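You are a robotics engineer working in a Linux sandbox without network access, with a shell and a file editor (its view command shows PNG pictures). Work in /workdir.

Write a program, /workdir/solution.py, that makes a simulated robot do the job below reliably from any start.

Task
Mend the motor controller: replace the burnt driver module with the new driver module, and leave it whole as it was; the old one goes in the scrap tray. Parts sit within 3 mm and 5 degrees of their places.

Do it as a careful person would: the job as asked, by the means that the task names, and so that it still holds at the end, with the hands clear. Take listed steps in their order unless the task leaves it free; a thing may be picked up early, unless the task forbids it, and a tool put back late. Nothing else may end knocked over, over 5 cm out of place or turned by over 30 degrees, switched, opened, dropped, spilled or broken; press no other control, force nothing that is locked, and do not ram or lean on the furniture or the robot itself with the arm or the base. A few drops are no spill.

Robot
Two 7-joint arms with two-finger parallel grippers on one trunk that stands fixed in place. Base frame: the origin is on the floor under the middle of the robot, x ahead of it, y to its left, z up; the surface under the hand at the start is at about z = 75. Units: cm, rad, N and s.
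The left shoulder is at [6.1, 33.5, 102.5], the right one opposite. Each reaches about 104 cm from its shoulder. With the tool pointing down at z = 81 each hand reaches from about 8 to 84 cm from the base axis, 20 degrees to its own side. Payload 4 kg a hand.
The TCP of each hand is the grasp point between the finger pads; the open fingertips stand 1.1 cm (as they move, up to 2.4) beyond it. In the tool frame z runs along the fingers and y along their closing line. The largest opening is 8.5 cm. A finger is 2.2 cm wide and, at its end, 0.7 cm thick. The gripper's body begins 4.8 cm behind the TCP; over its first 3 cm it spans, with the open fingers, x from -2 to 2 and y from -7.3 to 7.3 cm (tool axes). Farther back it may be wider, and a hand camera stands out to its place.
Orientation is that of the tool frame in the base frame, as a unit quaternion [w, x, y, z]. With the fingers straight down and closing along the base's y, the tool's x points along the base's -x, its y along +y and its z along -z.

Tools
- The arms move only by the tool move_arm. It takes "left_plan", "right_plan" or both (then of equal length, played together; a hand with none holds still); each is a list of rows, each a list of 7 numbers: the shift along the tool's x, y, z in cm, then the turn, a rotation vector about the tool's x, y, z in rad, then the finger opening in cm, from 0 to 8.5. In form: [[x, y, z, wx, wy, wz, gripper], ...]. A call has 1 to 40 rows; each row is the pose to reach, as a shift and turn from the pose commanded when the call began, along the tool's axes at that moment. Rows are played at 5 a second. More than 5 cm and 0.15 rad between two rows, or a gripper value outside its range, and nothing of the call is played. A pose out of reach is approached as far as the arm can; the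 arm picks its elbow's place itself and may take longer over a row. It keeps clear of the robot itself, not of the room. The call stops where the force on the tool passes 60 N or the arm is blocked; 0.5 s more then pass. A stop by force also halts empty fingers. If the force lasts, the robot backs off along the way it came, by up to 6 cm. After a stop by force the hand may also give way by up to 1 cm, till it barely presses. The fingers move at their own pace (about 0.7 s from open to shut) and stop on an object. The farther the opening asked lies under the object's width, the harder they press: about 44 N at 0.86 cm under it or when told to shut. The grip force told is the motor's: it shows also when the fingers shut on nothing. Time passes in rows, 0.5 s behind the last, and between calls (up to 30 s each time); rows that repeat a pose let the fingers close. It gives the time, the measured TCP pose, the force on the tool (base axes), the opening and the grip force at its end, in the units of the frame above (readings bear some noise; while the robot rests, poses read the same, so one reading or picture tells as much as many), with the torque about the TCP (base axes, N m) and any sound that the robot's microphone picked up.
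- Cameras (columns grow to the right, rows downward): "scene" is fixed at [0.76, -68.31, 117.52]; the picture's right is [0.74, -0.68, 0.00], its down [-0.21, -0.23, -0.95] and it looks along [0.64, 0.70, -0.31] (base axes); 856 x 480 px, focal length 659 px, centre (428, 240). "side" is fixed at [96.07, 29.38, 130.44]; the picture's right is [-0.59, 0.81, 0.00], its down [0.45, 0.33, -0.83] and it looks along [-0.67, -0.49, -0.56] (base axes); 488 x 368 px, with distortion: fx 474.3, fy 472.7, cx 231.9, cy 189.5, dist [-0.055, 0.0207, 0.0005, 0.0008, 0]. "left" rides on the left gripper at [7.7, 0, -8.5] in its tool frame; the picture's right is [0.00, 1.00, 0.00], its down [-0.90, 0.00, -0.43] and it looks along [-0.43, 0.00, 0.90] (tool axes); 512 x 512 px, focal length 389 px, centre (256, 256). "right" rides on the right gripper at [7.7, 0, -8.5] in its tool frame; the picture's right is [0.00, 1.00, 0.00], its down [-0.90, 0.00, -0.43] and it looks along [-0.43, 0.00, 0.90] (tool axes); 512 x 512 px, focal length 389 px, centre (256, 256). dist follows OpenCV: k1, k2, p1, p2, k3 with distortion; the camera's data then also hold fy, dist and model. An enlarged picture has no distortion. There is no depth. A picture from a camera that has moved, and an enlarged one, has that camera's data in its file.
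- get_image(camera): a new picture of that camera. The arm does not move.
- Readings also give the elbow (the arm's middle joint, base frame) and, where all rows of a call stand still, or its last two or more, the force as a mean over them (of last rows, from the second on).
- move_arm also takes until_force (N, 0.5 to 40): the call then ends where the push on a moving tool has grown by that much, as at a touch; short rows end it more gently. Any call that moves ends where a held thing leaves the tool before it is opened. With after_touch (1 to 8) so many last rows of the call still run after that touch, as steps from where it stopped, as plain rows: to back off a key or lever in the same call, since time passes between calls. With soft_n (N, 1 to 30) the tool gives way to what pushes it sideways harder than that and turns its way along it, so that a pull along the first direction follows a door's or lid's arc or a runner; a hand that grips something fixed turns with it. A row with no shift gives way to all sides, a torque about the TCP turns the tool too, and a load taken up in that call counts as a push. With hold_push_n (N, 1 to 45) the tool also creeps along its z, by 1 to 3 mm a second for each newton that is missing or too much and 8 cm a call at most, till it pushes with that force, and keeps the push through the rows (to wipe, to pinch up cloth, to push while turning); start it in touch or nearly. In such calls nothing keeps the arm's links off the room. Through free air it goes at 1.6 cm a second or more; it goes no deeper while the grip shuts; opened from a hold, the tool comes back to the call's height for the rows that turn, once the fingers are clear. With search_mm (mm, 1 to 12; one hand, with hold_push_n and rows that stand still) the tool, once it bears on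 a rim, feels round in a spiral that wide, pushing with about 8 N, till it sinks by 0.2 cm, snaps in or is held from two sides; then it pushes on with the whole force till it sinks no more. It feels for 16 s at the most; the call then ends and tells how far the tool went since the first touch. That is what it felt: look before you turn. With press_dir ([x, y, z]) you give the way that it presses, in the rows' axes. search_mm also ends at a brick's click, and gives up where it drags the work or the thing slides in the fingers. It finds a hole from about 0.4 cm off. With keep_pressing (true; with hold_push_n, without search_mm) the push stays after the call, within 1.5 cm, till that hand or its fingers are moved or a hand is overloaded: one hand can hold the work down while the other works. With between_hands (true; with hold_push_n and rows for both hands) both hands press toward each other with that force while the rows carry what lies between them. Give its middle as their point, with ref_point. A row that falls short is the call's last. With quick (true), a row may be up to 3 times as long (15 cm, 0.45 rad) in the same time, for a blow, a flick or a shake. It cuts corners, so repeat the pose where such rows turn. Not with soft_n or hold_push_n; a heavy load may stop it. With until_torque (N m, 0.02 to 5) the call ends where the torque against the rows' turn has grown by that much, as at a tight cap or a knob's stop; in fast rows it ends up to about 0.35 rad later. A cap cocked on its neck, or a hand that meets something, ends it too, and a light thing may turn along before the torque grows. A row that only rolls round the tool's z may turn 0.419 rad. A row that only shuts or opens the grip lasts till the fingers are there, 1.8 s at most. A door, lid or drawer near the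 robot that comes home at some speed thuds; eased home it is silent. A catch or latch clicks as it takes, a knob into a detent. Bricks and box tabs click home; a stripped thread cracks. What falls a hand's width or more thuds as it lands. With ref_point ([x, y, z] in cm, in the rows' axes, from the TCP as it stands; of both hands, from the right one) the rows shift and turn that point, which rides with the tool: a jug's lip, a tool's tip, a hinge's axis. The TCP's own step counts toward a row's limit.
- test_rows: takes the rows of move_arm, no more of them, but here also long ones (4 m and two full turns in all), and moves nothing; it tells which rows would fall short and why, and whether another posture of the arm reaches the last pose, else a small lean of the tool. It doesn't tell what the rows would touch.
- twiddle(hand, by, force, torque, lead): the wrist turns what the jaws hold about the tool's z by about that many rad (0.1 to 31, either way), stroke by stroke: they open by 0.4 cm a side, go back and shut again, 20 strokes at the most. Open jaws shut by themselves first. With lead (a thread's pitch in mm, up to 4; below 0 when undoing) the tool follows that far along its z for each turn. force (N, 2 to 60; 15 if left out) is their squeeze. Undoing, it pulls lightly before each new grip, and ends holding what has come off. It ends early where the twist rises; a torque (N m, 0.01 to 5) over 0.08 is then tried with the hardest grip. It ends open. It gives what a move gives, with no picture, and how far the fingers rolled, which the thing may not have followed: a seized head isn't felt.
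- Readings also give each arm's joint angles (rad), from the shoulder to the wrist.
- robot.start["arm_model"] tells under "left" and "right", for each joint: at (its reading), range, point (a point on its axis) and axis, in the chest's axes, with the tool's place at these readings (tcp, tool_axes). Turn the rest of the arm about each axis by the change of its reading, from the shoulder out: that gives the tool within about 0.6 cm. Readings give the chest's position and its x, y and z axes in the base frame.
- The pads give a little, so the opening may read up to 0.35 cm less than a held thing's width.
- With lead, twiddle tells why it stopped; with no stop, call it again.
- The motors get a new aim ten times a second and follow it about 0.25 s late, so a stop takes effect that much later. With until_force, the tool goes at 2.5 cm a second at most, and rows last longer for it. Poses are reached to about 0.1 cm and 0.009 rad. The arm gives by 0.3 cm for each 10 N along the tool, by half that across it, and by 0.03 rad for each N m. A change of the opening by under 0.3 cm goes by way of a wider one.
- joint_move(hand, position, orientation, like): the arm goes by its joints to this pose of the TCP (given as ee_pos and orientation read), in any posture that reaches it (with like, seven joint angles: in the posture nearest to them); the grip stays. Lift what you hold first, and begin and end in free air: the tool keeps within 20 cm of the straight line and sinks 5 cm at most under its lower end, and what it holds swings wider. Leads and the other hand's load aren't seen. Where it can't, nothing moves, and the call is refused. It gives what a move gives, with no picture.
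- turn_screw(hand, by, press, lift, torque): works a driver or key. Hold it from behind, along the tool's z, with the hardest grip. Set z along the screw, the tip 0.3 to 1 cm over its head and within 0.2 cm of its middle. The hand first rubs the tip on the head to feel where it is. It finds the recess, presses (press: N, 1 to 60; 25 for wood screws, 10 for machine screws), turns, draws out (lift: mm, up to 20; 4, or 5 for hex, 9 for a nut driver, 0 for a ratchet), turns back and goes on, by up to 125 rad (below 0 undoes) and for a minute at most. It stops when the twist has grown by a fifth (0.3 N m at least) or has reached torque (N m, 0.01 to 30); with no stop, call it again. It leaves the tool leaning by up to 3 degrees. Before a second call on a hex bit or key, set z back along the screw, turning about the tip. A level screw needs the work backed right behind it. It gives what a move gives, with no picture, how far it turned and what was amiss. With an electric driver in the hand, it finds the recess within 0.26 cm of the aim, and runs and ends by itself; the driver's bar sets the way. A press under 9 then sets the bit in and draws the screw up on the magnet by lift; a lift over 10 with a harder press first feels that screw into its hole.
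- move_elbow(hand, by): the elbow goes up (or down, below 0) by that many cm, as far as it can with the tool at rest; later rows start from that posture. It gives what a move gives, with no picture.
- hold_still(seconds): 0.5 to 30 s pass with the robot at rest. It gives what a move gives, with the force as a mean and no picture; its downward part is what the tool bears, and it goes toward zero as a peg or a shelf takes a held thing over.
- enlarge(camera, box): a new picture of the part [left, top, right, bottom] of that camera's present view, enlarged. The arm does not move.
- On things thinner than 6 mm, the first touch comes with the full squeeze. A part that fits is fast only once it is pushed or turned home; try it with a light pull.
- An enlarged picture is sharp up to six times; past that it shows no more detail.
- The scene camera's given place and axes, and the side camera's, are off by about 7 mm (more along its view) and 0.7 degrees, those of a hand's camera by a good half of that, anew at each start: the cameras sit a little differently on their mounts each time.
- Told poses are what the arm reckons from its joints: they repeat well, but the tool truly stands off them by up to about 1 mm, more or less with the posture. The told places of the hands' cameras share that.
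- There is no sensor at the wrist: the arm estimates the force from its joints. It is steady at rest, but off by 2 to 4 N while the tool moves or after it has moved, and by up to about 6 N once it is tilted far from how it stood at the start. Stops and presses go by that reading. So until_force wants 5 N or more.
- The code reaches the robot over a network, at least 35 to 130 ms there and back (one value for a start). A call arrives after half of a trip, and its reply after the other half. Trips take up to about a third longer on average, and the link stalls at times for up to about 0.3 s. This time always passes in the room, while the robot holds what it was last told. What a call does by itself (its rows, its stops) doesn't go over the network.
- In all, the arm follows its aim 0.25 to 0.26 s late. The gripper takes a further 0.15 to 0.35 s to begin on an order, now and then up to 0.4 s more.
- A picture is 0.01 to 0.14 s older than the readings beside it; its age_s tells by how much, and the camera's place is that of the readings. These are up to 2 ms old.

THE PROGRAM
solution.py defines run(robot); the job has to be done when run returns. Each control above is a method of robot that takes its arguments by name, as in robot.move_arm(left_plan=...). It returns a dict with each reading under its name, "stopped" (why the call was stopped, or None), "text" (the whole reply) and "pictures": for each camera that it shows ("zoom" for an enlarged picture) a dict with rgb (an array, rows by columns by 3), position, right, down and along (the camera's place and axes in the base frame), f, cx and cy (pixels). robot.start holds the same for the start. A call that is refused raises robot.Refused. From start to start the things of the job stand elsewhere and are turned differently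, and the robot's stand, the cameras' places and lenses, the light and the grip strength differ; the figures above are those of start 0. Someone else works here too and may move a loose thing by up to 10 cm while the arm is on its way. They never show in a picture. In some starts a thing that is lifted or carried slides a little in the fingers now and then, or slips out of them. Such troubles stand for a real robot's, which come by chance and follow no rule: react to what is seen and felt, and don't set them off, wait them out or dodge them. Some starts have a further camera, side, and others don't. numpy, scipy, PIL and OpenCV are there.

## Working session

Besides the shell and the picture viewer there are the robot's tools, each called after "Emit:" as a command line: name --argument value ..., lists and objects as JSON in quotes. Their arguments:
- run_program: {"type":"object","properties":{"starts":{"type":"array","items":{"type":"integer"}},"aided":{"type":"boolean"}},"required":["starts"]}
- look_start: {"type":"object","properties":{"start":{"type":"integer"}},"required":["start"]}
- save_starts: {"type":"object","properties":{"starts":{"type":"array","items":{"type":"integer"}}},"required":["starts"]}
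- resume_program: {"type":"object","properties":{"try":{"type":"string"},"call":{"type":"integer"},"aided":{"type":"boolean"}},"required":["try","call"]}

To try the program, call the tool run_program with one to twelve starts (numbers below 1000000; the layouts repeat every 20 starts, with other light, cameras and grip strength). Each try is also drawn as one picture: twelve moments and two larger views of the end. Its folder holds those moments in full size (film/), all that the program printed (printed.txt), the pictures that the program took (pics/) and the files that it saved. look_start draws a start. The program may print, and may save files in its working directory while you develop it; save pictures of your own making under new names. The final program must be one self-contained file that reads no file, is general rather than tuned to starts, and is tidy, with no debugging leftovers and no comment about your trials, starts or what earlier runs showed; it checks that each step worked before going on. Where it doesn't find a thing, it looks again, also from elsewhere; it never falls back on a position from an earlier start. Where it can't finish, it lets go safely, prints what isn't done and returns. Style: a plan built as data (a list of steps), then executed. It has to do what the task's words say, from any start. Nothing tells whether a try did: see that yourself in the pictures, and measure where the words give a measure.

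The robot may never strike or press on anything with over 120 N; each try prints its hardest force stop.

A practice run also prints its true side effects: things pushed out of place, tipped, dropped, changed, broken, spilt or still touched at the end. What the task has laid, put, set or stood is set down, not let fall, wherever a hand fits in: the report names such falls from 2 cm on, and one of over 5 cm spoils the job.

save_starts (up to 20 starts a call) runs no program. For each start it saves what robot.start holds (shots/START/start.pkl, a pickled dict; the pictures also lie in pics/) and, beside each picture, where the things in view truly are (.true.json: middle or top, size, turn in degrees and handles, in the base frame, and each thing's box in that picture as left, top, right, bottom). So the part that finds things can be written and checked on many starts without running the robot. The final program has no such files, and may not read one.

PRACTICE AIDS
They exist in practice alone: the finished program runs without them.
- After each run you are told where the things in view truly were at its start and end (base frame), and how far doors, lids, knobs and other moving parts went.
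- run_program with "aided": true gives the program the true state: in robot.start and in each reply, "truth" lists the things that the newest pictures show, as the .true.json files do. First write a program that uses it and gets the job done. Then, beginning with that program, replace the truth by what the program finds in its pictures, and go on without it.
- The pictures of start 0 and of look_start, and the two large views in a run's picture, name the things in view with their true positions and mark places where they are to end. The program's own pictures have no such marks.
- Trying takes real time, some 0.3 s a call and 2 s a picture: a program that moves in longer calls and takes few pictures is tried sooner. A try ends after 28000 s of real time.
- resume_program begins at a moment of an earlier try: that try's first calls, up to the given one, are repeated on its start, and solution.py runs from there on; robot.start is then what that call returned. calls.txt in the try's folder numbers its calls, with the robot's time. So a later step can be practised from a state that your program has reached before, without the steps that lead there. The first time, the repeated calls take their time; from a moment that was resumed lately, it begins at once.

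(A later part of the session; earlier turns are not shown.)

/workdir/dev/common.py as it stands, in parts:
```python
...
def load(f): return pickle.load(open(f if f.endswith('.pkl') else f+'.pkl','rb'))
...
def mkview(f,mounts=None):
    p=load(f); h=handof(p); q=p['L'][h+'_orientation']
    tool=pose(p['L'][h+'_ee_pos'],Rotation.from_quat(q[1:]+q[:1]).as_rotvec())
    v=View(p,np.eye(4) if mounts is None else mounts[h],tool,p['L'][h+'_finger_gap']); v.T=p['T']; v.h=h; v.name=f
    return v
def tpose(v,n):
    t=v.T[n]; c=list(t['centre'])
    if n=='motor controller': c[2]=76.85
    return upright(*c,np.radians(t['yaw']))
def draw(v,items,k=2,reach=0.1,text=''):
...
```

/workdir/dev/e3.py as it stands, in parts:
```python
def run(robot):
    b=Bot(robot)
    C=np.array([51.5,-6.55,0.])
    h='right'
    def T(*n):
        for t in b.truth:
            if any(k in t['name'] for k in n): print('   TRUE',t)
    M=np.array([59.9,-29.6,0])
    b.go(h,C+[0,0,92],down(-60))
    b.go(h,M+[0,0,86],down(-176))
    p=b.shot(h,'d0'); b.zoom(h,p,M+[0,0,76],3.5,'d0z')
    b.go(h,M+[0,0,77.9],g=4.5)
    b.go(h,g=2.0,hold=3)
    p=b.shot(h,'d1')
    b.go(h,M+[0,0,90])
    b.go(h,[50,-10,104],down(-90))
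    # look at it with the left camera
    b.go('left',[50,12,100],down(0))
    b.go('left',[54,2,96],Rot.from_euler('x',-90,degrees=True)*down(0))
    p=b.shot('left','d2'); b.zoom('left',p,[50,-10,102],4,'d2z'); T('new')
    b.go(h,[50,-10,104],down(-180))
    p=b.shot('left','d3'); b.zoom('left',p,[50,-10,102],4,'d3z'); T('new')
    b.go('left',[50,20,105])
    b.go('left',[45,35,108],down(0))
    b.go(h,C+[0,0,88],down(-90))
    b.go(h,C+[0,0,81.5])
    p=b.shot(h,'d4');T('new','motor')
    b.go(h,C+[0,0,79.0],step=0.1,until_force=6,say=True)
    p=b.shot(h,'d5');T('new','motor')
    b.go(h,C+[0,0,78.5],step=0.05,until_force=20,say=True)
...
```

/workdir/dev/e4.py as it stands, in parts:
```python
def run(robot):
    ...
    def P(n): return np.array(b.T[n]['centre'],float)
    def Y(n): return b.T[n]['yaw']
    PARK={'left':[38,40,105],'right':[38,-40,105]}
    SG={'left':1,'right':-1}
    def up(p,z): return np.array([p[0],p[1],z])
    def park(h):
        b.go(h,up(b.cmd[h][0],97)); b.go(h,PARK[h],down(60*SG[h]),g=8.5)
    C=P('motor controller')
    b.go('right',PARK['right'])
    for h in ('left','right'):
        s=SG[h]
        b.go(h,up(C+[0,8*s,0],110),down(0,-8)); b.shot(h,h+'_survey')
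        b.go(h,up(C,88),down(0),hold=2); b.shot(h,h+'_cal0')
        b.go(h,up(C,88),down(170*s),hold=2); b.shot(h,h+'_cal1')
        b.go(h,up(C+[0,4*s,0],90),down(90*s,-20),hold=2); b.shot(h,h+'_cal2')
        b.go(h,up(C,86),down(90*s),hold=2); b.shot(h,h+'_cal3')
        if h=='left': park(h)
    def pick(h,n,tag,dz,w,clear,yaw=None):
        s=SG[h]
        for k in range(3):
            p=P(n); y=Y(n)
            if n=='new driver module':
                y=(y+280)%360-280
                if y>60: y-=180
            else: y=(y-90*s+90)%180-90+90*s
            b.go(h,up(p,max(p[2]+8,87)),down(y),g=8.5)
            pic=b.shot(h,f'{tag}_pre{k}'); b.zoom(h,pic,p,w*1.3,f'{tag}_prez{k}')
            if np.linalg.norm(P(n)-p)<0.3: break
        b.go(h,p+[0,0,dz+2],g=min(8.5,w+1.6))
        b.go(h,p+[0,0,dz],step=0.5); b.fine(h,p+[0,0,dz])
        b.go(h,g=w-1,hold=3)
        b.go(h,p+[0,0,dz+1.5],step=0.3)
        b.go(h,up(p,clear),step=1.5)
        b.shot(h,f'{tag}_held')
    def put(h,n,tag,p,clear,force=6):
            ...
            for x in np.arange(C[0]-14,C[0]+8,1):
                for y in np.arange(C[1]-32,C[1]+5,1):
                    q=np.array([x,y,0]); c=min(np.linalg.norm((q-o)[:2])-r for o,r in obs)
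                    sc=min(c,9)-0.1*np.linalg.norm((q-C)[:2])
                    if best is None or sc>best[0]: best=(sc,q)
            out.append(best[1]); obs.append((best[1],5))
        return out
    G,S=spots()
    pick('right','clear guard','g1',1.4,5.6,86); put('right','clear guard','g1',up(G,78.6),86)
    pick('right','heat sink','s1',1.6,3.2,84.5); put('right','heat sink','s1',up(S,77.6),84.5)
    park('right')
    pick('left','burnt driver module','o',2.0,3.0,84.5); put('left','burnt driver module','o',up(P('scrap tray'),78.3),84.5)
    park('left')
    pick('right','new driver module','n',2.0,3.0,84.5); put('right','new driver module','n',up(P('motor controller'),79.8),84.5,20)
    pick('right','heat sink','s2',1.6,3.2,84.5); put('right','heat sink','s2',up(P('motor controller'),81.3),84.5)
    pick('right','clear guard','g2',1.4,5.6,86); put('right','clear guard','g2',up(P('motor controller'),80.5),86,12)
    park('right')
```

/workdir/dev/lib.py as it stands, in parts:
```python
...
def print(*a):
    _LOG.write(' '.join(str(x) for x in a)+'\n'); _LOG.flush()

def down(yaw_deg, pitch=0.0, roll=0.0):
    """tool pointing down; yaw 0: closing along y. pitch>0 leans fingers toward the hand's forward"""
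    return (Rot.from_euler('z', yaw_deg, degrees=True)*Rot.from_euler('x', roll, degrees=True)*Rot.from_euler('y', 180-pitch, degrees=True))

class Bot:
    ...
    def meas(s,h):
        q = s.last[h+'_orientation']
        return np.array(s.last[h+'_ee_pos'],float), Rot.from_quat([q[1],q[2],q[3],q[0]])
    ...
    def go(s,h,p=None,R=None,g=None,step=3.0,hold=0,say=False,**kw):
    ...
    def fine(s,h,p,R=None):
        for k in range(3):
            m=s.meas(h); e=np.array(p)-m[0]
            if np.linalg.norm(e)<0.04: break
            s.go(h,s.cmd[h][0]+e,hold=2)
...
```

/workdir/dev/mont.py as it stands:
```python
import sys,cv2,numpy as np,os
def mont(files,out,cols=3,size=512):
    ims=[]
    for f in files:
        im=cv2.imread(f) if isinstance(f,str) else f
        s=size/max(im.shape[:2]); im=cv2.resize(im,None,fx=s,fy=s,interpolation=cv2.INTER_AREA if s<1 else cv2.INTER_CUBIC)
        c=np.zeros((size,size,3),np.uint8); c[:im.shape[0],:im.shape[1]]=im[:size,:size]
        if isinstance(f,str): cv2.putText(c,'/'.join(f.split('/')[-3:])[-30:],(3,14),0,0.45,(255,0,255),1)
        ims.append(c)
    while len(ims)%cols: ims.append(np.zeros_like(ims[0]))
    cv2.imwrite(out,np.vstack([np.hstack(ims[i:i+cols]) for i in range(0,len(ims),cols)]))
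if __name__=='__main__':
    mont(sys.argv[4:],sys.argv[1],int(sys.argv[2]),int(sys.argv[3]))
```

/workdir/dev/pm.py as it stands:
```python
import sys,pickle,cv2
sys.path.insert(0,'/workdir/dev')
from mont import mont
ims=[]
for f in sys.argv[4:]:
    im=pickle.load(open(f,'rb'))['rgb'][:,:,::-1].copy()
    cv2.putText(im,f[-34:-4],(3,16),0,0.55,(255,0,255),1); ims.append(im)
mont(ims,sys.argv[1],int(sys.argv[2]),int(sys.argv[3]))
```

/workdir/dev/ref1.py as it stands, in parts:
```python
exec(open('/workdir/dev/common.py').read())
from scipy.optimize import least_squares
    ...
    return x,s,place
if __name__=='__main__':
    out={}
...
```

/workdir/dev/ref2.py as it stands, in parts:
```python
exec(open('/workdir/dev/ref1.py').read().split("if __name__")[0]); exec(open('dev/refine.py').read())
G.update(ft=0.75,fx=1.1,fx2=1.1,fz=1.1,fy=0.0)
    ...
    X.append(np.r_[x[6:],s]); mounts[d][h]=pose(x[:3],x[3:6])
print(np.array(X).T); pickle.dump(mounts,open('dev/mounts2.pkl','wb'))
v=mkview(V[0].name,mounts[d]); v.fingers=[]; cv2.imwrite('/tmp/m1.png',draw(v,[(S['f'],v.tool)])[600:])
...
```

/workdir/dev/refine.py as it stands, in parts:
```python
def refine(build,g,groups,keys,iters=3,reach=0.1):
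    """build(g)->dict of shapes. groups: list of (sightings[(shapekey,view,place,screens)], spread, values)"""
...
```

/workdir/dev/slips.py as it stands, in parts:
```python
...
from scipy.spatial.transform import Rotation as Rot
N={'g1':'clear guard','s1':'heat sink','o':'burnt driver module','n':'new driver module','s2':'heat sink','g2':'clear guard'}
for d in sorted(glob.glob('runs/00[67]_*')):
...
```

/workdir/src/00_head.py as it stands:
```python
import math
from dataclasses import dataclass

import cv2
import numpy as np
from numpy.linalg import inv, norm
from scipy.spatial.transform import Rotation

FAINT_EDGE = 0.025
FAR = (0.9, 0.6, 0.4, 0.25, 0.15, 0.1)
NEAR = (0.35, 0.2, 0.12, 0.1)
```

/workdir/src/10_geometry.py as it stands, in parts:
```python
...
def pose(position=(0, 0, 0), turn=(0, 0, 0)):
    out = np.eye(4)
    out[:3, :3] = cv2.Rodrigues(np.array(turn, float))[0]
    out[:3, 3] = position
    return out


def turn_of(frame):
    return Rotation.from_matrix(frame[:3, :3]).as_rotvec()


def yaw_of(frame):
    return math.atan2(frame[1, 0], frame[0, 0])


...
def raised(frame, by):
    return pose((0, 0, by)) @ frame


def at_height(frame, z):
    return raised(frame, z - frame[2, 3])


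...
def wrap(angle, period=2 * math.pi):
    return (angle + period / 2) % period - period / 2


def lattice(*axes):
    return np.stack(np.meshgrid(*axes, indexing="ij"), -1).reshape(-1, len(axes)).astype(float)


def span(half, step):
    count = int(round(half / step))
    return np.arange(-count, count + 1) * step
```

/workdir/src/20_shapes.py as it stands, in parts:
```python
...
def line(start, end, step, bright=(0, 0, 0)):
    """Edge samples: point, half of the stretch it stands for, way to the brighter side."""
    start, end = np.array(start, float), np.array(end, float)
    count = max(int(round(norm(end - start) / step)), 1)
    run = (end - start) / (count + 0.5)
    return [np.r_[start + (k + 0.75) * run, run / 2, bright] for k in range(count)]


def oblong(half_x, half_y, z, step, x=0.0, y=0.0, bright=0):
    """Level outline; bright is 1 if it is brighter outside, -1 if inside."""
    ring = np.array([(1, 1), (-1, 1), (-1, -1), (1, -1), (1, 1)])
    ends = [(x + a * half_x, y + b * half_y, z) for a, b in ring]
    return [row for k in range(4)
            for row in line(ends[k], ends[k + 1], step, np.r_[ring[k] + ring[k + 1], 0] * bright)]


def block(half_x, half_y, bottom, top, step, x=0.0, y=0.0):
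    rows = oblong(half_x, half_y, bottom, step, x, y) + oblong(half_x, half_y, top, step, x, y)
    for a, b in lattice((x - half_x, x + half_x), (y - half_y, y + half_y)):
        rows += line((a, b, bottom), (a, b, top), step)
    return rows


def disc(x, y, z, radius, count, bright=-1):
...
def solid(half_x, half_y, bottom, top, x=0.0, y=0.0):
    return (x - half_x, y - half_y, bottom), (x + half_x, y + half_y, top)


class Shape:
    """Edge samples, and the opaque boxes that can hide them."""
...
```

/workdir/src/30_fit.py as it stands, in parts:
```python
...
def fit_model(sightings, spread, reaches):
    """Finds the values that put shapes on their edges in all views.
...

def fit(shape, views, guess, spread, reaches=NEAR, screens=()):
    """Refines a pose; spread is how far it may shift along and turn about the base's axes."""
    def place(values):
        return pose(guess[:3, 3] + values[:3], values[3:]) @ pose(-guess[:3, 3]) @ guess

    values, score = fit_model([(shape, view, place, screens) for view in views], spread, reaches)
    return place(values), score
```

View /tmp/a.png

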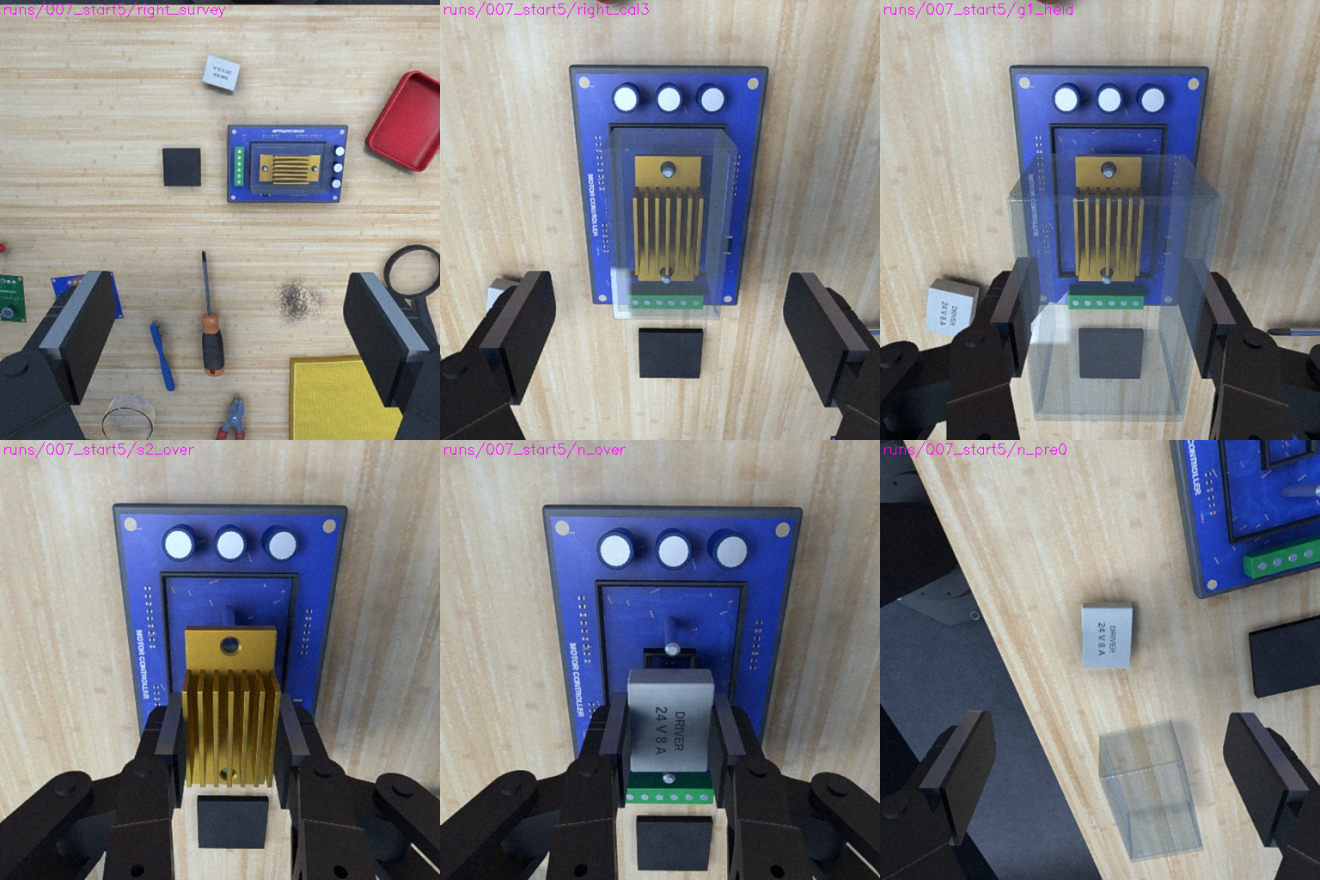

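```bash
cd /workdir; R=runs/007_start; python dev/pm.py /tmp/a.png 3 480 ${R}5/g2_prez0.pkl ${R}11/g2_pre0.pkl ${R}12/g2_over.pkl ${R}11/s2_prez0.pkl ${R}12/n_prez0.pkl ${R}11/o_over.pkl
```

```text
(no output)
```

View /tmp/a.png

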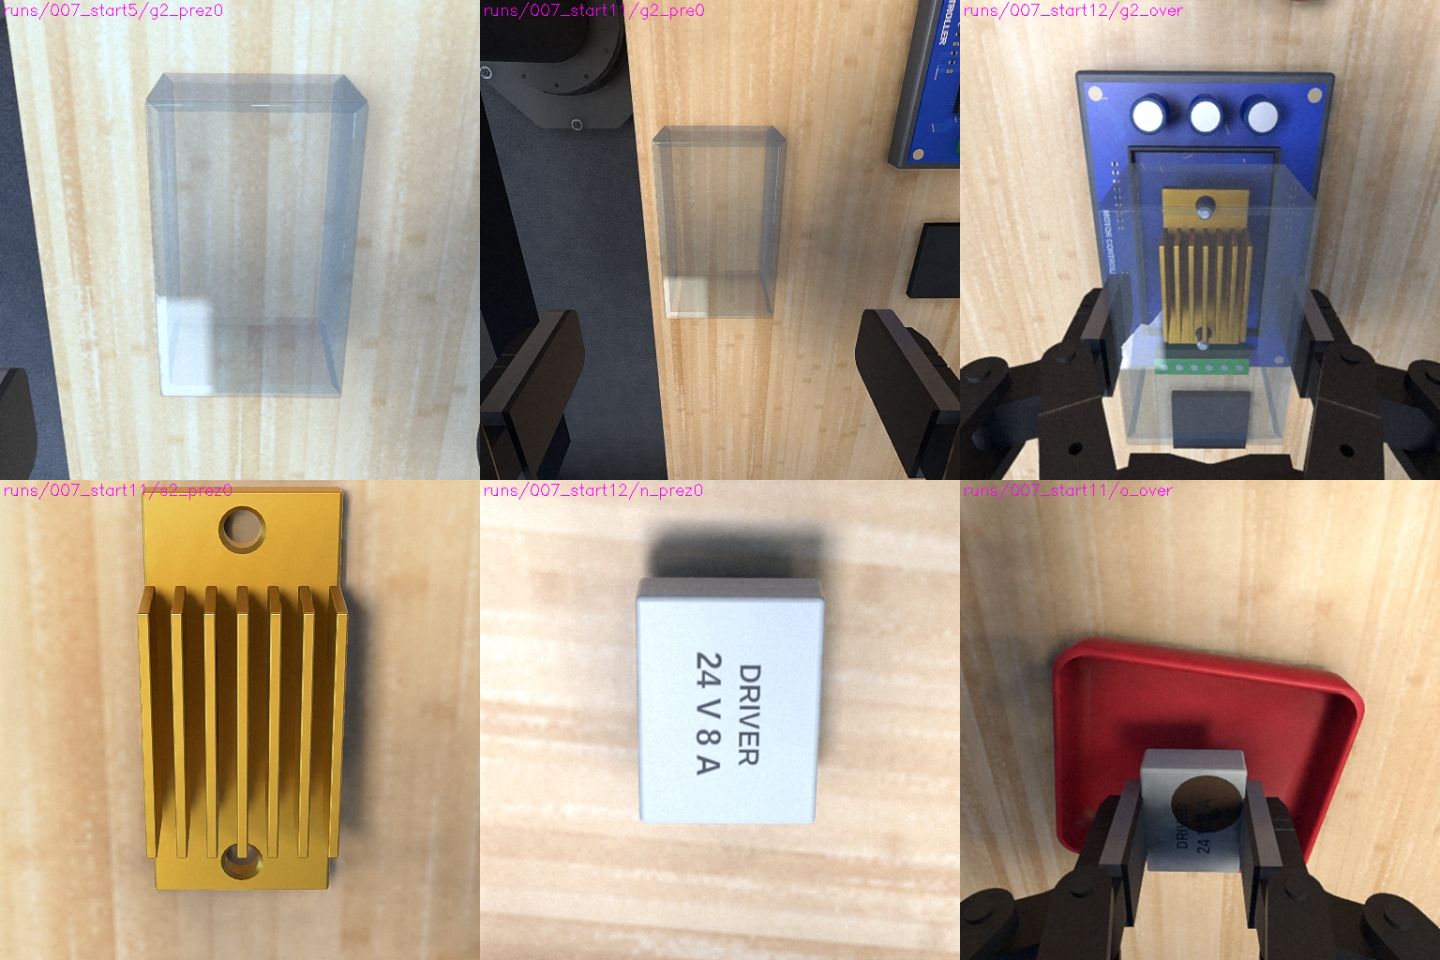

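```bash
cd /workdir; cat > dev/ref3.py <<'EOF'
exec(open('/workdir/dev/common.py').read()); exec(open('dev/refine.py').read())
mounts=pickle.load(open('dev/mounts2.pkl','rb'))
def mod(g):
    e=oblong(g['tx'],g['ty'],g['tz'],0.21)+oblong(g['bx'],g['by'],g['bz'],0.21)
    for a,b in lattice((-1,1),(-1,1)): e+=line((a*g['vx'],b*g['vy'],.7),(a*g['vx'],b*g['vy'],1.7),.21)
    return dict(p=Shape(e,[solid(1.97,1.47,.63,1.77)]))
GM=dict(tx=1.98,ty=1.48,tz=1.78,bx=1.98,by=1.48,bz=.62,vx=1.98,vy=1.48)
def snk(g):
    e=[]
    for s in(-1,1):
        for z in(g['z0'],g['z1']):
            e+=line((s*g['px'],-1.5,z),(s*g['px'],1.5,z),.21)
            for t in(-1,1): e+=line((s*2.1,t*g['py'],z),(s*3.5,t*g['py'],z),.21)
        e+=disc(s*g['hx'],0,g['z1'],g['hr'],12,0)
        for k in range(-3,4):
            e+=line((s*g['fx'],k*g['fp']-.04,g['fz']),(s*g['fx'],k*g['fp']+.04,g['fz']),.1)
        e+=line((-1.9,s*g['fy'],g['fz']),(1.9,s*g['fy'],g['fz']),.31)
        for t in(-1,1): e+=line((t*g['fx'],s*g['fy'],.5),(t*g['fx'],s*g['fy'],2.0),.31)
        for k in (-2,-1,0,1,2): e+=line((-1.9,k*g['fp']+s*g['ft'],g['fz']),(1.9,k*g['fp']+s*g['ft'],g['fz']),1.3)
    return dict(p=Shape(e,[solid(3.58,1.58,0.02,.38),solid(1.98,1.58,0.02,2.07)]))
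GK=dict(z0=0.,z1=.4,px=3.6,py=1.6,hx=3.,hr=.39,fx=2.,fp=.505,fz=2.1,fy=1.6,ft=.08)
def grd(g):
    e=oblong(g['tx'],g['ty'],g['tz'],0.41)+oblong(g['bx'],g['by'],g['bz'],0.41)
    for a,b in lattice((-1,1),(-1,1)): e+=line((a*g['vx'],b*g['vy'],.2),(a*g['vx'],b*g['vy'],4.3),.41)
    return dict(p=Shape(e,[]))
GG=dict(tx=4.5,ty=2.8,tz=4.5,bx=4.5,by=2.8,bz=0.,vx=4.5,vy=2.8)
def groups(items,half,build,g):
    out=[];info=[]
    for d in mounts:
        for tags,name in items:
            try: V=[mkview(f'{d}/{t}',mounts[d]) for t in tags]
            except FileNotFoundError: continue
            t=V[0].T[name]
            if t['tilt']>0 or abs(t['centre'][2]-half-75)>.11 or norm(np.subtract(t['centre'],V[0].tool[:3,3])[:2])>2: continue
            T=at_height(tpose(V[0],name),75)
            P,s=fit(build(g)['p'],V,T,[1,1,0,0,0,.1])
            info.append(np.r_[P[:2,3]-T[:2,3],wrap(yaw_of(P)-yaw_of(T)),s])
            out.append(([('p',v,lambda x,P=P:P@pose(x[:3],(0,0,x[3])),[]) for v in V],[1,1,.002,.1],np.zeros(4)))
    info=np.array(info); print(len(out),'rms',np.sqrt((info**2).mean(0)),'max',abs(info).max(0),'scores',info[:,3].round(2))
    return out
if __name__=='__main__':
    gr=groups([(['n_pre0','n_prez0'],'new driver module')],.9,mod,GM); refine(mod,GM,gr,['tx','ty','bz','vy'],3)
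    gr=groups([(['s2_pre0','s2_prez0'],'heat sink'),(['s1_after'],'heat sink')],1.05,snk,GK); refine(snk,GK,gr,['z1','px','py','hx','hr','fx','fp','fz','fy','ft'],3)
    gr=groups([(['g2_pre0','g2_prez0'],'clear guard'),(['g1_after'],'clear guard')],2.25,grd,GG); refine(grd,GG,gr,['tx','ty','tz','bx','by','vy'],3)
EOF
python dev/ref3.py
```

```text
8 rms [0.055 0.088 0.008 0.921] max [0.101 0.127 0.012 0.966] scores [0.94 0.93 0.85 0.94 0.84 0.93 0.96 0.97]
score 0.919 0.84 {'tx': 1.984, 'ty': 1.488, 'bz': 0.634, 'vy': 1.476}
score 0.931 0.86 {'tx': 1.985, 'ty': 1.491, 'bz': 0.639, 'vy': 1.474}
score 0.928 0.85 {'tx': 1.985, 'ty': 1.493, 'bz': 0.64, 'vy': 1.473}
20 rms [0.076 0.08  0.006 0.86 ] max [0.179 0.211 0.012 0.923] scores [0.88 0.9  0.77 0.9  0.86 0.89 0.82 0.9  0.75 0.86 0.81 0.88 0.76 0.88 0.88 0.92 0.81 0.9  0.89 0.9 ]
score 0.857 0.74 {'z1': 0.418, 'px': 3.61, 'py': 1.599, 'hx': 3.013, 'hr': 0.378, 'fx': 2.021, 'fp': 0.504, 'fz': 2.111, 'fy': 1.6, 'ft': 0.083}
score 0.887 0.78 {'z1': 0.439, 'px': 3.61, 'py': 1.597, 'hx': 3.014, 'hr': 0.375, 'fx': 2.046, 'fp': 0.504, 'fz': 2.106, 'fy': 1.6, 'ft': 0.083}
score 0.896 0.79 {'z1': 0.459, 'px': 3.608, 'py': 1.596, 'hx': 3.013, 'hr': 0.374, 'fx': 2.074, 'fp': 0.505, 'fz': 2.084, 'fy': 1.6, 'ft': 0.084}
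20 rms [0.059 0.058 0.006 0.73 ] max [0.138 0.097 0.013 0.81 ] scores [0.75 0.77 0.73 0.77 0.66 0.77 0.69 0.7  0.67 0.77 0.66 0.69 0.62 0.72 0.76 0.79 0.72 0.76 0.74 0.81]
score 0.728 0.62 {'tx': 4.498, 'ty': 2.796, 'tz': 4.482, 'bx': 4.503, 'by': 2.805, 'vy': 2.808}
score 0.739 0.62 {'tx': 4.496, 'ty': 2.795, 'tz': 4.475, 'bx': 4.504, 'by': 2.806, 'vy': 2.811}
score 0.742 0.63 {'tx': 4.494, 'ty': 2.795, 'tz': 4.473, 'bx': 4.505, 'by': 2.807, 'vy': 2.812}
```

```bash
cd /workdir; cat > /tmp/t.py <<'EOF'
__name__='x'
exec(open('/workdir/dev/ref3.py').read())
GK.update(fx=2.2,z1=.5)
gr=groups([(['s2_pre0','s2_prez0'],'heat sink'),(['s1_after'],'heat sink')],1.05,snk,GK); g=refine(snk,GK,gr,['z1','px','py','hx','hr','fx','fp','fz','fy','ft'],5)
S=snk(g)['p']
mont([draw(gr[k][0][-1][1],[(S,gr[k][0][-1][2](gr[k][2]))]) for k in (0,2)],'/tmp/a.png',2,640)
EOF
python /tmp/t.py
```

```text
20 rms [0.075 0.076 0.006 0.849] max [0.178 0.171 0.013 0.89 ] scores [0.83 0.86 0.85 0.87 0.84 0.86 0.79 0.85 0.8  0.86 0.87 0.88 0.75 0.87 0.86 0.89 0.84 0.88 0.88 0.85]
score 0.848 0.75 {'z1': 0.483, 'px': 3.604, 'py': 1.599, 'hx': 3.009, 'hr': 0.377, 'fx': 2.172, 'fp': 0.505, 'fz': 2.078, 'fy': 1.599, 'ft': 0.083}
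score 0.866 0.79 {'z1': 0.475, 'px': 3.606, 'py': 1.598, 'hx': 3.011, 'hr': 0.375, 'fx': 2.133, 'fp': 0.505, 'fz': 2.078, 'fy': 1.599, 'ft': 0.084}
score 0.916 0.81 {'z1': 0.474, 'px': 3.606, 'py': 1.598, 'hx': 3.011, 'hr': 0.374, 'fx': 2.112, 'fp': 0.505, 'fz': 2.082, 'fy': 1.599, 'ft': 0.084}
score 0.933 0.83 {'z1': 0.477, 'px': 3.605, 'py': 1.597, 'hx': 3.011, 'hr': 0.374, 'fx': 2.105, 'fp': 0.505, 'fz': 2.083, 'fy': 1.599, 'ft': 0.084}
score 0.934 0.82 {'z1': 0.478, 'px': 3.605, 'py': 1.596, 'hx': 3.01, 'hr': 0.374, 'fx': 2.102, 'fp': 0.505, 'fz': 2.08, 'fy': 1.599, 'ft': 0.084}
```

View /tmp/a.png

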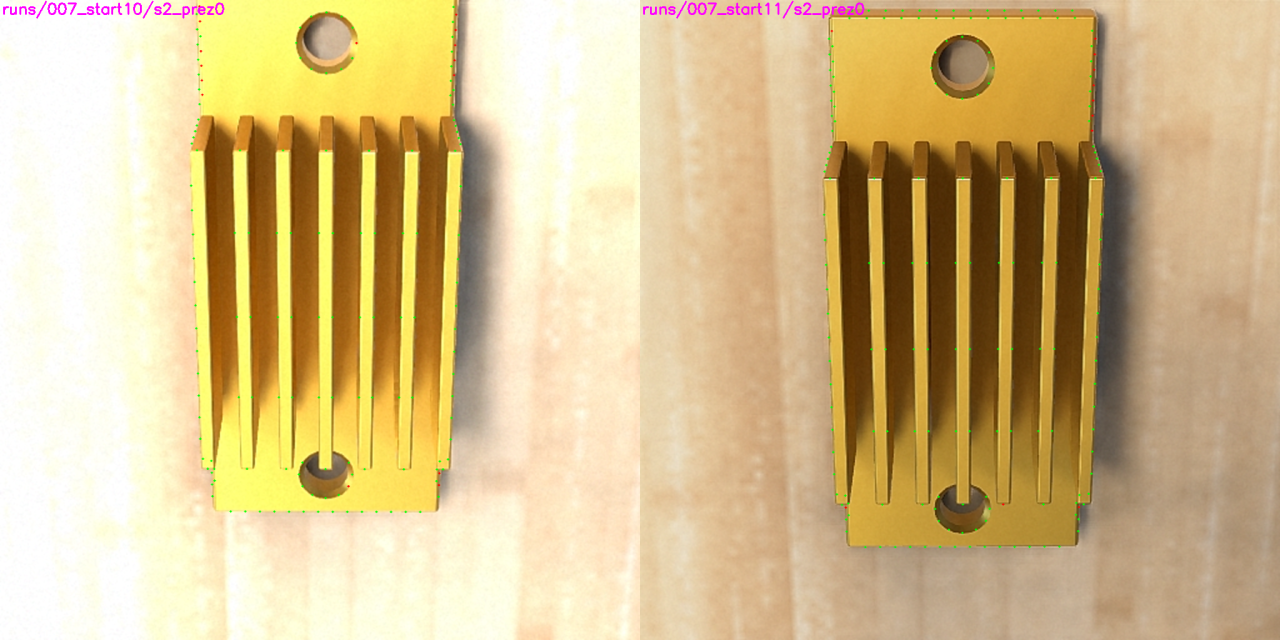

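```bash
cd /workdir; cat >> src/20_shapes.py <<'EOF'
def controller_shape():
    """Origin on the board's middle, x toward the green terminal."""
    edges = oblong(7.13, 4.62, 0, 0.6) + oblong(4.78, 3.07, 0, 0.6, bright=1)
    edges += oblong(0.53, 2.4, 1.21, 0.6, x=6.065)
    solids = [solid(7.5, 5, -1.9, -0.2), solid(4.75, 3.05, 0, 0.28), solid(0.53, 2.4, 0, 1.18, x=6.065)]
    for x, y in lattice((-6.71, 6.71), (-4.21, 4.21)):
        edges += disc(x, y, 0, 0.26, 12)
    for y in (-2.0, 0, 2.0):
        edges += disc(-6.115, y, 1.7, 0.505, 16)
        solids.append(solid(0.65, 0.65, 0, 1.65, -6.115, y))
    for y in 0.762 * (np.arange(6) - 2.5):
        edges += disc(6.065, y, 1.21, 0.19, 6, bright=0)
    return Shape(edges, solids)


def sink_shape():
    edges = []
    for side in (-1, 1):
        edges += disc(3.005 * side, 0, 0.48, 0.375, 12, bright=0)
        edges += line((-2, 1.6 * side, 2.08), (2, 1.6 * side, 2.08), 0.3)
        for z in (0, 0.48):
            edges += line((3.6 * side, -1.5, z), (3.6 * side, 1.5, z), 0.2)
        for end in (-1, 1):
            edges += line((2.1 * end, 1.6 * side, 0.5), (2.1 * end, 1.6 * side, 2), 0.3)
            for z in (0, 0.48):
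                edges += line((2.1 * end, 1.6 * side, z), (3.5 * end, 1.6 * side, z), 0.25)
        for y in span(1.515, 0.505):
            edges += line((2.1 * side, y - 0.06, 2.08), (2.1 * side, y + 0.06, 2.08), 0.06)
        for y in span(1.01, 0.505) + 0.084 * side:
            edges += line((-2, y, 2.08), (2, y, 2.08), 1.3)
    return Shape(edges, [solid(3.59, 1.59, 0.01, 0.47), solid(2.09, 1.59, 0.01, 2.07)])


def module_shape():
    """A grey body over a black plug."""
    return Shape(block(1.985, 1.487, 0.63, 1.78, 0.2), [solid(1.98, 1.48, 0.63, 1.78)])


def fingers_shape():
    """Outline of the wide open fingertips, in the tool's frame."""
    edges = []
    for y in (-WIDE_OPEN / 2, WIDE_OPEN / 2):
        edges += line((-1.046, y, -2.3), (-1.046, y, 0.4), 0.2, (-1, 0, 0))
        edges += line((-0.6, y, 1.0), (0.6, y, 1.0), 0.15, (0, 0, 1))
    return Shape(edges)


EOF
echo "WIDE_OPEN = 8.5" >> src/00_head.py
python - <<'EOF'
import re
s=open('/workdir/src/30_fit.py').read()
a=s.index('def fit(shape')
s=s[:a]+'''def fit(shape, views, guess, spread, reaches=NEAR, screens=()):
    """Refines a pose; spread is how far it may shift along and turn about its own axes."""
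    def place(values):
        return guess @ pose(values[:3], values[3:])

    values, score = fit_model([(shape, view, place, screens) for view in views], spread, reaches)
    return place(values), score


'''
open('/workdir/src/30_fit.py','w').write(s)
EOF
cat > dev/held.py <<'EOF'
exec(open('/workdir/dev/common.py').read())
mounts=pickle.load(open('dev/mounts2.pkl','rb'))
SH={'g':(Shape(block(4.5,2.8,0,4.48,.4)),'clear guard',2.25),'s':(sink_shape(),'heat sink',1.05),'n':(module_shape(),'new driver module',.9),'o':(module_shape(),'burnt driver module',.9)}
ims=[]
for tag in sys.argv[1:]:
    sh,name,half=SH[tag[0]]; rows=[]
    for d in mounts:
        try: v=mkview(f'{d}/{tag}',mounts[d])
        except FileNotFoundError: continue
        T=raised(tpose(v,name),-half)
        if norm(T[:2,3]-v.tool[:2,3])>1.5 or v.T[name]['tilt']>3: continue
        rng=np.random.default_rng(0)
        P,s=fit(sh,[v],T@pose((.15,0,.15),(0,.03,0)),[.4,.1,.3,.01,.1,.02],NEAR+(.1,))
        E=inv(T)@P; rows.append(np.r_[E[:3,3],turn_of(E),s])
        if len(rows) in(2,5): ims.append(draw(v,[(sh,P)]))
    rows=np.array(rows); print(tag,len(rows),'mean',rows.mean(0),'sd',rows.std(0),'min score',rows[:,6].min().round(2))
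mont(ims[:6],'/tmp/a.png',3,480)
EOF
python dev/held.py g2_over g1_held g1_pre0 g1_over g2_held g2_after s1_held s1_over s2_held s2_over s1_pre0 o_held o_over n_held n_over o_pre0 n_after o_after
```

```text
g2_over 11 mean [ 0.089  0.008  0.072  0.004  0.027 -0.005  0.542] sd [0.132 0.057 0.129 0.009 0.019 0.011 0.084] min score 0.35
g1_held 11 mean [-0.008 -0.039  0.096 -0.006  0.036 -0.012  0.457] sd [0.088 0.109 0.086 0.015 0.022 0.02  0.039] min score 0.38
g1_pre0 11 mean [-0.054 -0.039  0.092 -0.008  0.059 -0.002  0.604] sd [0.093 0.07  0.037 0.014 0.026 0.004 0.038] min score 0.52
g1_over 11 mean [-0.033 -0.022 -0.006 -0.001  0.045 -0.003  0.487] sd [0.101 0.086 0.114 0.009 0.015 0.01  0.095] min score 0.31
g2_held 11 mean [ 0.014 -0.033  0.012 -0.002  0.04  -0.002  0.518] sd [0.114 0.072 0.152 0.009 0.019 0.012 0.061] min score 0.4
g2_after 11 mean [-0.003 -0.03   0.063 -0.004  0.036  0.002  0.639] sd [0.08  0.074 0.043 0.017 0.024 0.005 0.064] min score 0.5
s1_held 11 mean [ 0.023 -0.011  0.082  0.001  0.003 -0.001  0.889] sd [0.066 0.041 0.09  0.002 0.015 0.006 0.158] min score 0.51
s1_over 11 mean [ 0.038 -0.001  0.011 -0.001  0.008 -0.002  0.839] sd [0.062 0.06  0.055 0.003 0.026 0.005 0.142] min score 0.53
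s2_held 10 mean [ 0.021 -0.011  0.044  0.001  0.    -0.005  0.904] sd [0.082 0.032 0.044 0.003 0.013 0.007 0.075] min score 0.68
s2_over 10 mean [ 0.078 -0.017  0.114  0.001 -0.028 -0.003  0.855] sd [0.141 0.037 0.067 0.001 0.044 0.007 0.11 ] min score 0.68
s1_pre0 11 mean [ 0.006 -0.031  0.087  0.001 -0.003 -0.003  0.883] sd [0.059 0.04  0.036 0.001 0.002 0.006 0.013] min score 0.86
o_held 11 mean [-0.005 -0.002 -0.03  -0.     0.022 -0.002  0.91 ] sd [0.095 0.043 0.164 0.001 0.014 0.008 0.08 ] min score 0.7
o_over 11 mean [-0.019  0.017 -0.052 -0.001  0.02  -0.     0.955] sd [0.074 0.045 0.153 0.001 0.012 0.008 0.078] min score 0.71
n_held 5 mean [ 0.021  0.024  0.056  0.001 -0.009  0.001  0.83 ] sd [0.071 0.061 0.131 0.001 0.025 0.008 0.158] min score 0.52
n_over 5 mean [ 0.189  0.011 -0.018  0.001  0.072 -0.004  0.741] sd [0.233 0.045 0.112 0.002 0.07  0.006 0.168] min score 0.49
o_pre0 11 mean [ 0.025 -0.012 -0.022  0.001  0.01  -0.     0.895] sd [0.11  0.053 0.185 0.001 0.007 0.009 0.031] min score 0.84
n_after 3 mean [-0.132  0.     0.087  0.     0.193 -0.007  0.8  ] sd [0.079 0.02  0.042 0.    0.138 0.002 0.072] min score 0.72
o_after 11 mean [ 0.014  0.017 -0.025 -0.001  0.005 -0.001  0.976] sd [0.107 0.035 0.19  0.001 0.004 0.008 0.014] min score 0.96
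```

```bash
cd /workdir; cat > /tmp/t.py <<'EOF'
exec(open('/workdir/dev/common.py').read())
mounts=pickle.load(open('dev/mounts2.pkl','rb'))
ims=[]
for d,tag in (('runs/007_start5','g2_held'),('runs/007_start12','g1_over')):
    v=mkview(f'{d}/{tag}',mounts[d]); im=v.rgb[150:512,100:412,::-1]
    lo,hi=np.percentile(im[50:250,90:220],[1,99.5]); im=np.clip((im-lo*.7)/(hi*1.2-lo*.7)*255,0,255).astype(np.uint8); ims.append(im)
mont(ims,'/tmp/a.png',2,760)
EOF
python /tmp/t.py
```

```text
(no output)
```

View /tmp/a.png

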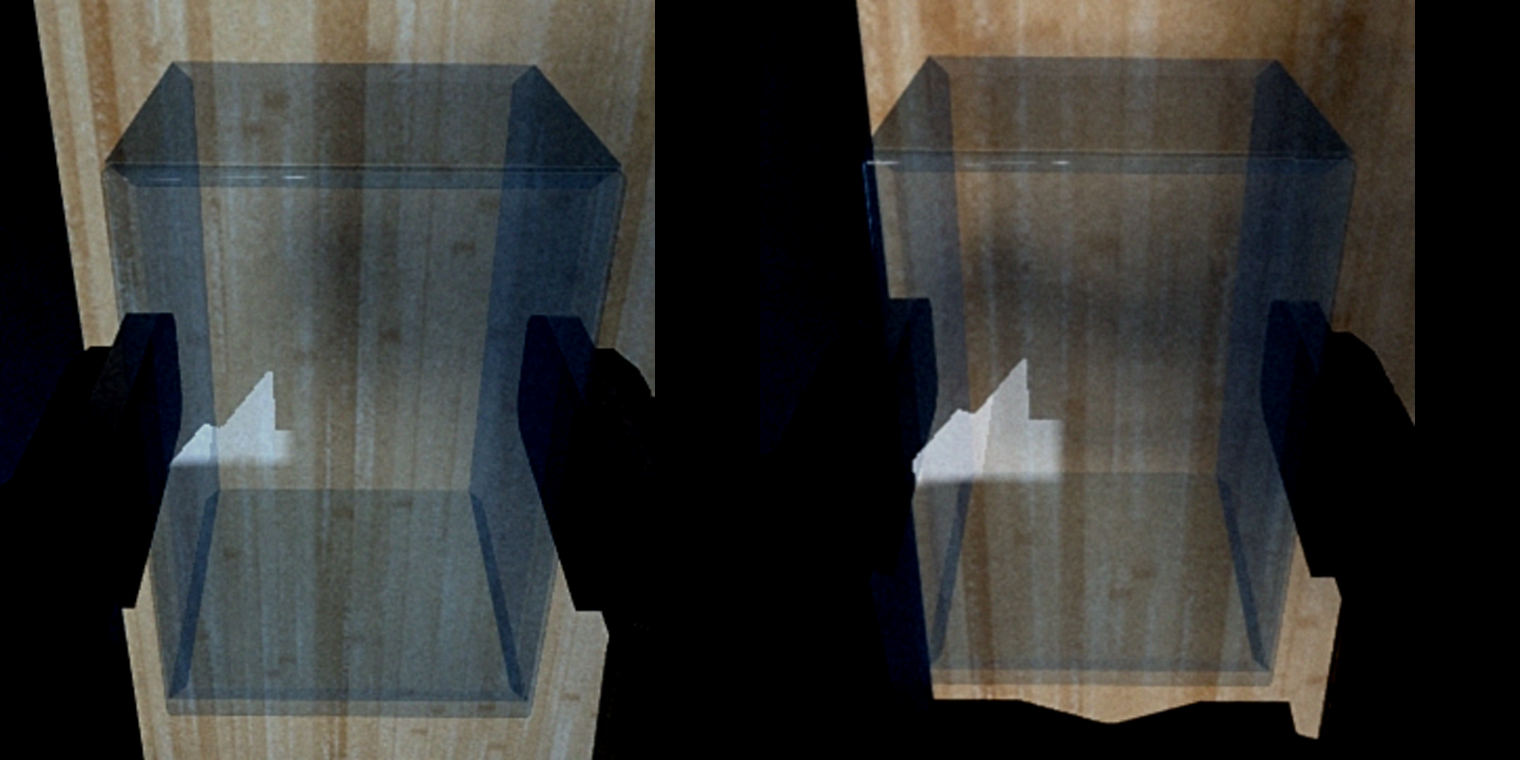

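```bash
cd /workdir; python - <<'EOF'
s=open('dev/e4.py').read()
a=s.index("    b.go('right',PARK['right'])"); b=s.index("    def pick(")
s=s[:a]+"    b.go('left',PARK['left'])\n"+s[b:]
a=s.index("    pick('right','clear guard','g1'")
s=s[:a]+'''    h='right'
    def trials(n,dz,w,lift,low,force):
        z=P(n)[2]+dz
        pick(h,n,'x',dz,w,z+lift)
        for off,dy in (((0,.25),0),((.2,0),0),((-.1,-.1),0),((0,0),2.5),((0,0.06),0)):
            c0=P('motor controller'); rel=P(n)-b.meas(h)[0]
            p=up(c0-rel+[*off,0],z+low)
            b.go(h,up(p,z+lift),down(-90+dy)); b.go(h,p,hold=2); b.fine(h,p)
            print('==== TRIAL',n,off,dy)
            L=b.go(h,b.cmd[h][0]-[0,0,low+.8],step=.1,until_force=8)
            print('== plain: dz',round(b.meas(h)[0][2]-z,2),'snap' in L['text'],P(n)-P('motor controller'),b.T[n]['tilt'])
            L=b.go(h,hold=3,hold_push_n=force,search_mm=4)
            print('== search: dz',round(b.meas(h)[0][2]-z,2),'snap' in L['text'],P(n)-P('motor controller'),b.T[n]['tilt'],'ctrl moved',P('motor controller')-c0,'slid',np.round(P(n)-b.meas(h)[0]-rel,2),L['stopped'])
            b.go(h,up(b.cmd[h][0],z+lift),step=.3)
        b.go(h,None,down(-90))
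    trials('clear guard',1.4,5.6,2,.6,12); b.go(h,up(b.cmd[h][0],86)); put('right','clear guard','g1',up(G,78.6),86)
    trials('heat sink',1.6,3.2,2.5,1.6,8); b.go(h,up(b.cmd[h][0],84.5)); put('right','heat sink','s1',up(S,77.6),84.5)
    trials('burnt driver module',2.0,3.0,2,.8,20)
'''
open('dev/e5.py','w').write(s)
EOF
cat dev/lib.py dev/e5.py > solution.py
```

```text
(no output)
```

Emit:
run_program --starts '[5,11]' --aided true

```text
start 5: the program ran to its end; ended at 328 s after 148 calls; force stops 0; side effects: mc burnt is still touched; picture: runs/008_start5/film.png
truly, at the start (base frame, cm): heat sink middle [51.5, -1.5, 79.7], turned -90.0 degrees; new driver module middle [40.6, -9.8, 75.9], turned -106.0 degrees; clear guard middle [51.5, -1.5, 79.1], turned -90.0 degrees; burnt driver module middle [51.5, -1.5, 77.8], turned -90.0 degrees; scrap top [46.3, 14.3, 75.4], turned -115.0 degrees; module pad middle [52.0, -15.0, 75.3], turned -90.0 degrees; scrap tray middle [46.3, 14.3, 76.0], turned -115.0 degrees; magnifying glass middle [72.0, 20.0, 75.9], turned -160.0 degrees; motor controller middle [51.5, -1.5, 77.5], turned -90.0 degrees; controller board middle [72.0, -30.0, 75.8], turned -83.0 degrees; solder wire dispenser middle [63.5, -42.8, 75.8], turned 2.0 degrees; cross screwdriver middle [74.0, -11.5, 76.5], turned -175.0 degrees; debug plug middle [66.0, 47.0, 76.2], turned -90.0 degrees; sensor board middle [72.0, -43.0, 75.6], turned -96.0 degrees; antistatic brush middle [82.2, -19.0, 75.6], turned -172.0 degrees; knurled nut middle [72.0, 47.0, 75.7], turned -90.0 degrees
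truly, at the end (base frame, cm): heat sink middle [58.5, -26.6, 76.0], turned -90.0 degrees; new driver module middle [40.6, -9.8, 75.9], turned -106.0 degrees; clear guard middle [40.5, -22.5, 77.2], turned -90.0 degrees; burnt driver module middle [50.2, -2.4, 79.8], turned -90.0 degrees; scrap top [46.3, 14.3, 75.4], turned -115.0 degrees; motor controller middle [50.1, -2.5, 77.5], turned -87.0 degrees; module pad middle [52.0, -15.0, 75.3], turned -90.0 degrees; scrap tray middle [46.3, 14.3, 76.0], turned -115.0 degrees; cross screwdriver middle [74.0, -11.5, 76.5], turned -175.0 degrees; magnifying glass middle [72.0, 20.0, 75.9], turned -160.0 degrees; controller board middle [72.0, -30.0, 75.8], turned -83.0 degrees; antistatic brush middle [82.2, -19.0, 75.6], turned -172.0 degrees; debug plug middle [66.0, 47.0, 76.2], turned -90.0 degrees
truly, parts that move: extractor rotor turns from 0 (shut) to 360 (open) degrees: 0 at the start, 0 to 0 on the way, 0 at the end; fume extractor switch turns from -12 (shut) to 12 (open) degrees: -12 at the start, -12 to -12 on the way, -12 at the end

start 11: the program ran to its end; ended at 348 s after 162 calls; force stops 0; side effects: mc burnt is still touched; picture: runs/008_start11/film.png
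truly, at the start (base frame, cm): heat sink middle [46.5, -6.5, 79.7], turned -90.0 degrees; new driver module middle [58.1, -9.1, 75.9], turned -82.0 degrees; clear guard middle [46.5, -6.5, 79.1], turned -90.0 degrees; burnt driver module middle [46.5, -6.5, 77.8], turned -90.0 degrees; scrap top [44.9, 12.2, 75.4], turned -98.0 degrees; module pad middle [47.0, -20.0, 75.3], turned -90.0 degrees; scrap tray middle [44.9, 12.2, 76.0], turned -98.0 degrees; motor controller middle [46.5, -6.5, 77.5], turned -90.0 degrees; controller board middle [67.0, -35.0, 75.8], turned -83.0 degrees; cross screwdriver middle [69.0, -16.5, 76.5], turned -175.0 degrees; magnifying glass middle [67.0, 15.0, 75.9], turned -160.0 degrees; solder wire dispenser middle [58.5, -47.8, 75.8], turned 2.0 degrees; antistatic brush middle [77.2, -24.0, 75.6], turned -172.0 degrees; sensor board middle [67.0, -48.0, 75.6], turned -96.0 degrees
truly, at the end (base frame, cm): heat sink middle [38.3, -30.4, 76.0], turned -90.0 degrees; new driver module middle [58.1, -9.1, 75.9], turned -82.0 degrees; clear guard middle [32.5, -16.5, 77.2], turned -90.0 degrees; burnt driver module middle [43.8, -7.2, 79.8], turned -90.0 degrees; scrap top [44.9, 12.2, 75.4], turned -98.0 degrees; motor controller middle [43.7, -7.3, 77.5], turned -87.0 degrees; module pad middle [47.0, -20.0, 75.3], turned -90.0 degrees; scrap tray middle [44.9, 12.2, 76.0], turned -98.0 degrees; cross screwdriver middle [69.0, -16.5, 76.5], turned -175.0 degrees; magnifying glass middle [67.0, 15.0, 75.9], turned -160.0 degrees; black needle probe middle [60.9, 48.6, 78.3], turned -90.0 degrees; yellow needle probe middle [60.9, 52.2, 78.3], turned -90.0 degrees; controller board middle [67.0, -35.0, 75.8], turned -83.0 degrees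; debug plug middle [61.0, 42.0, 76.2], turned -90.0 degrees; antistatic brush middle [77.2, -24.0, 75.6], turned -172.0 degrees; red needle probe middle [60.9, 55.8, 78.3], turned -90.0 degrees
```

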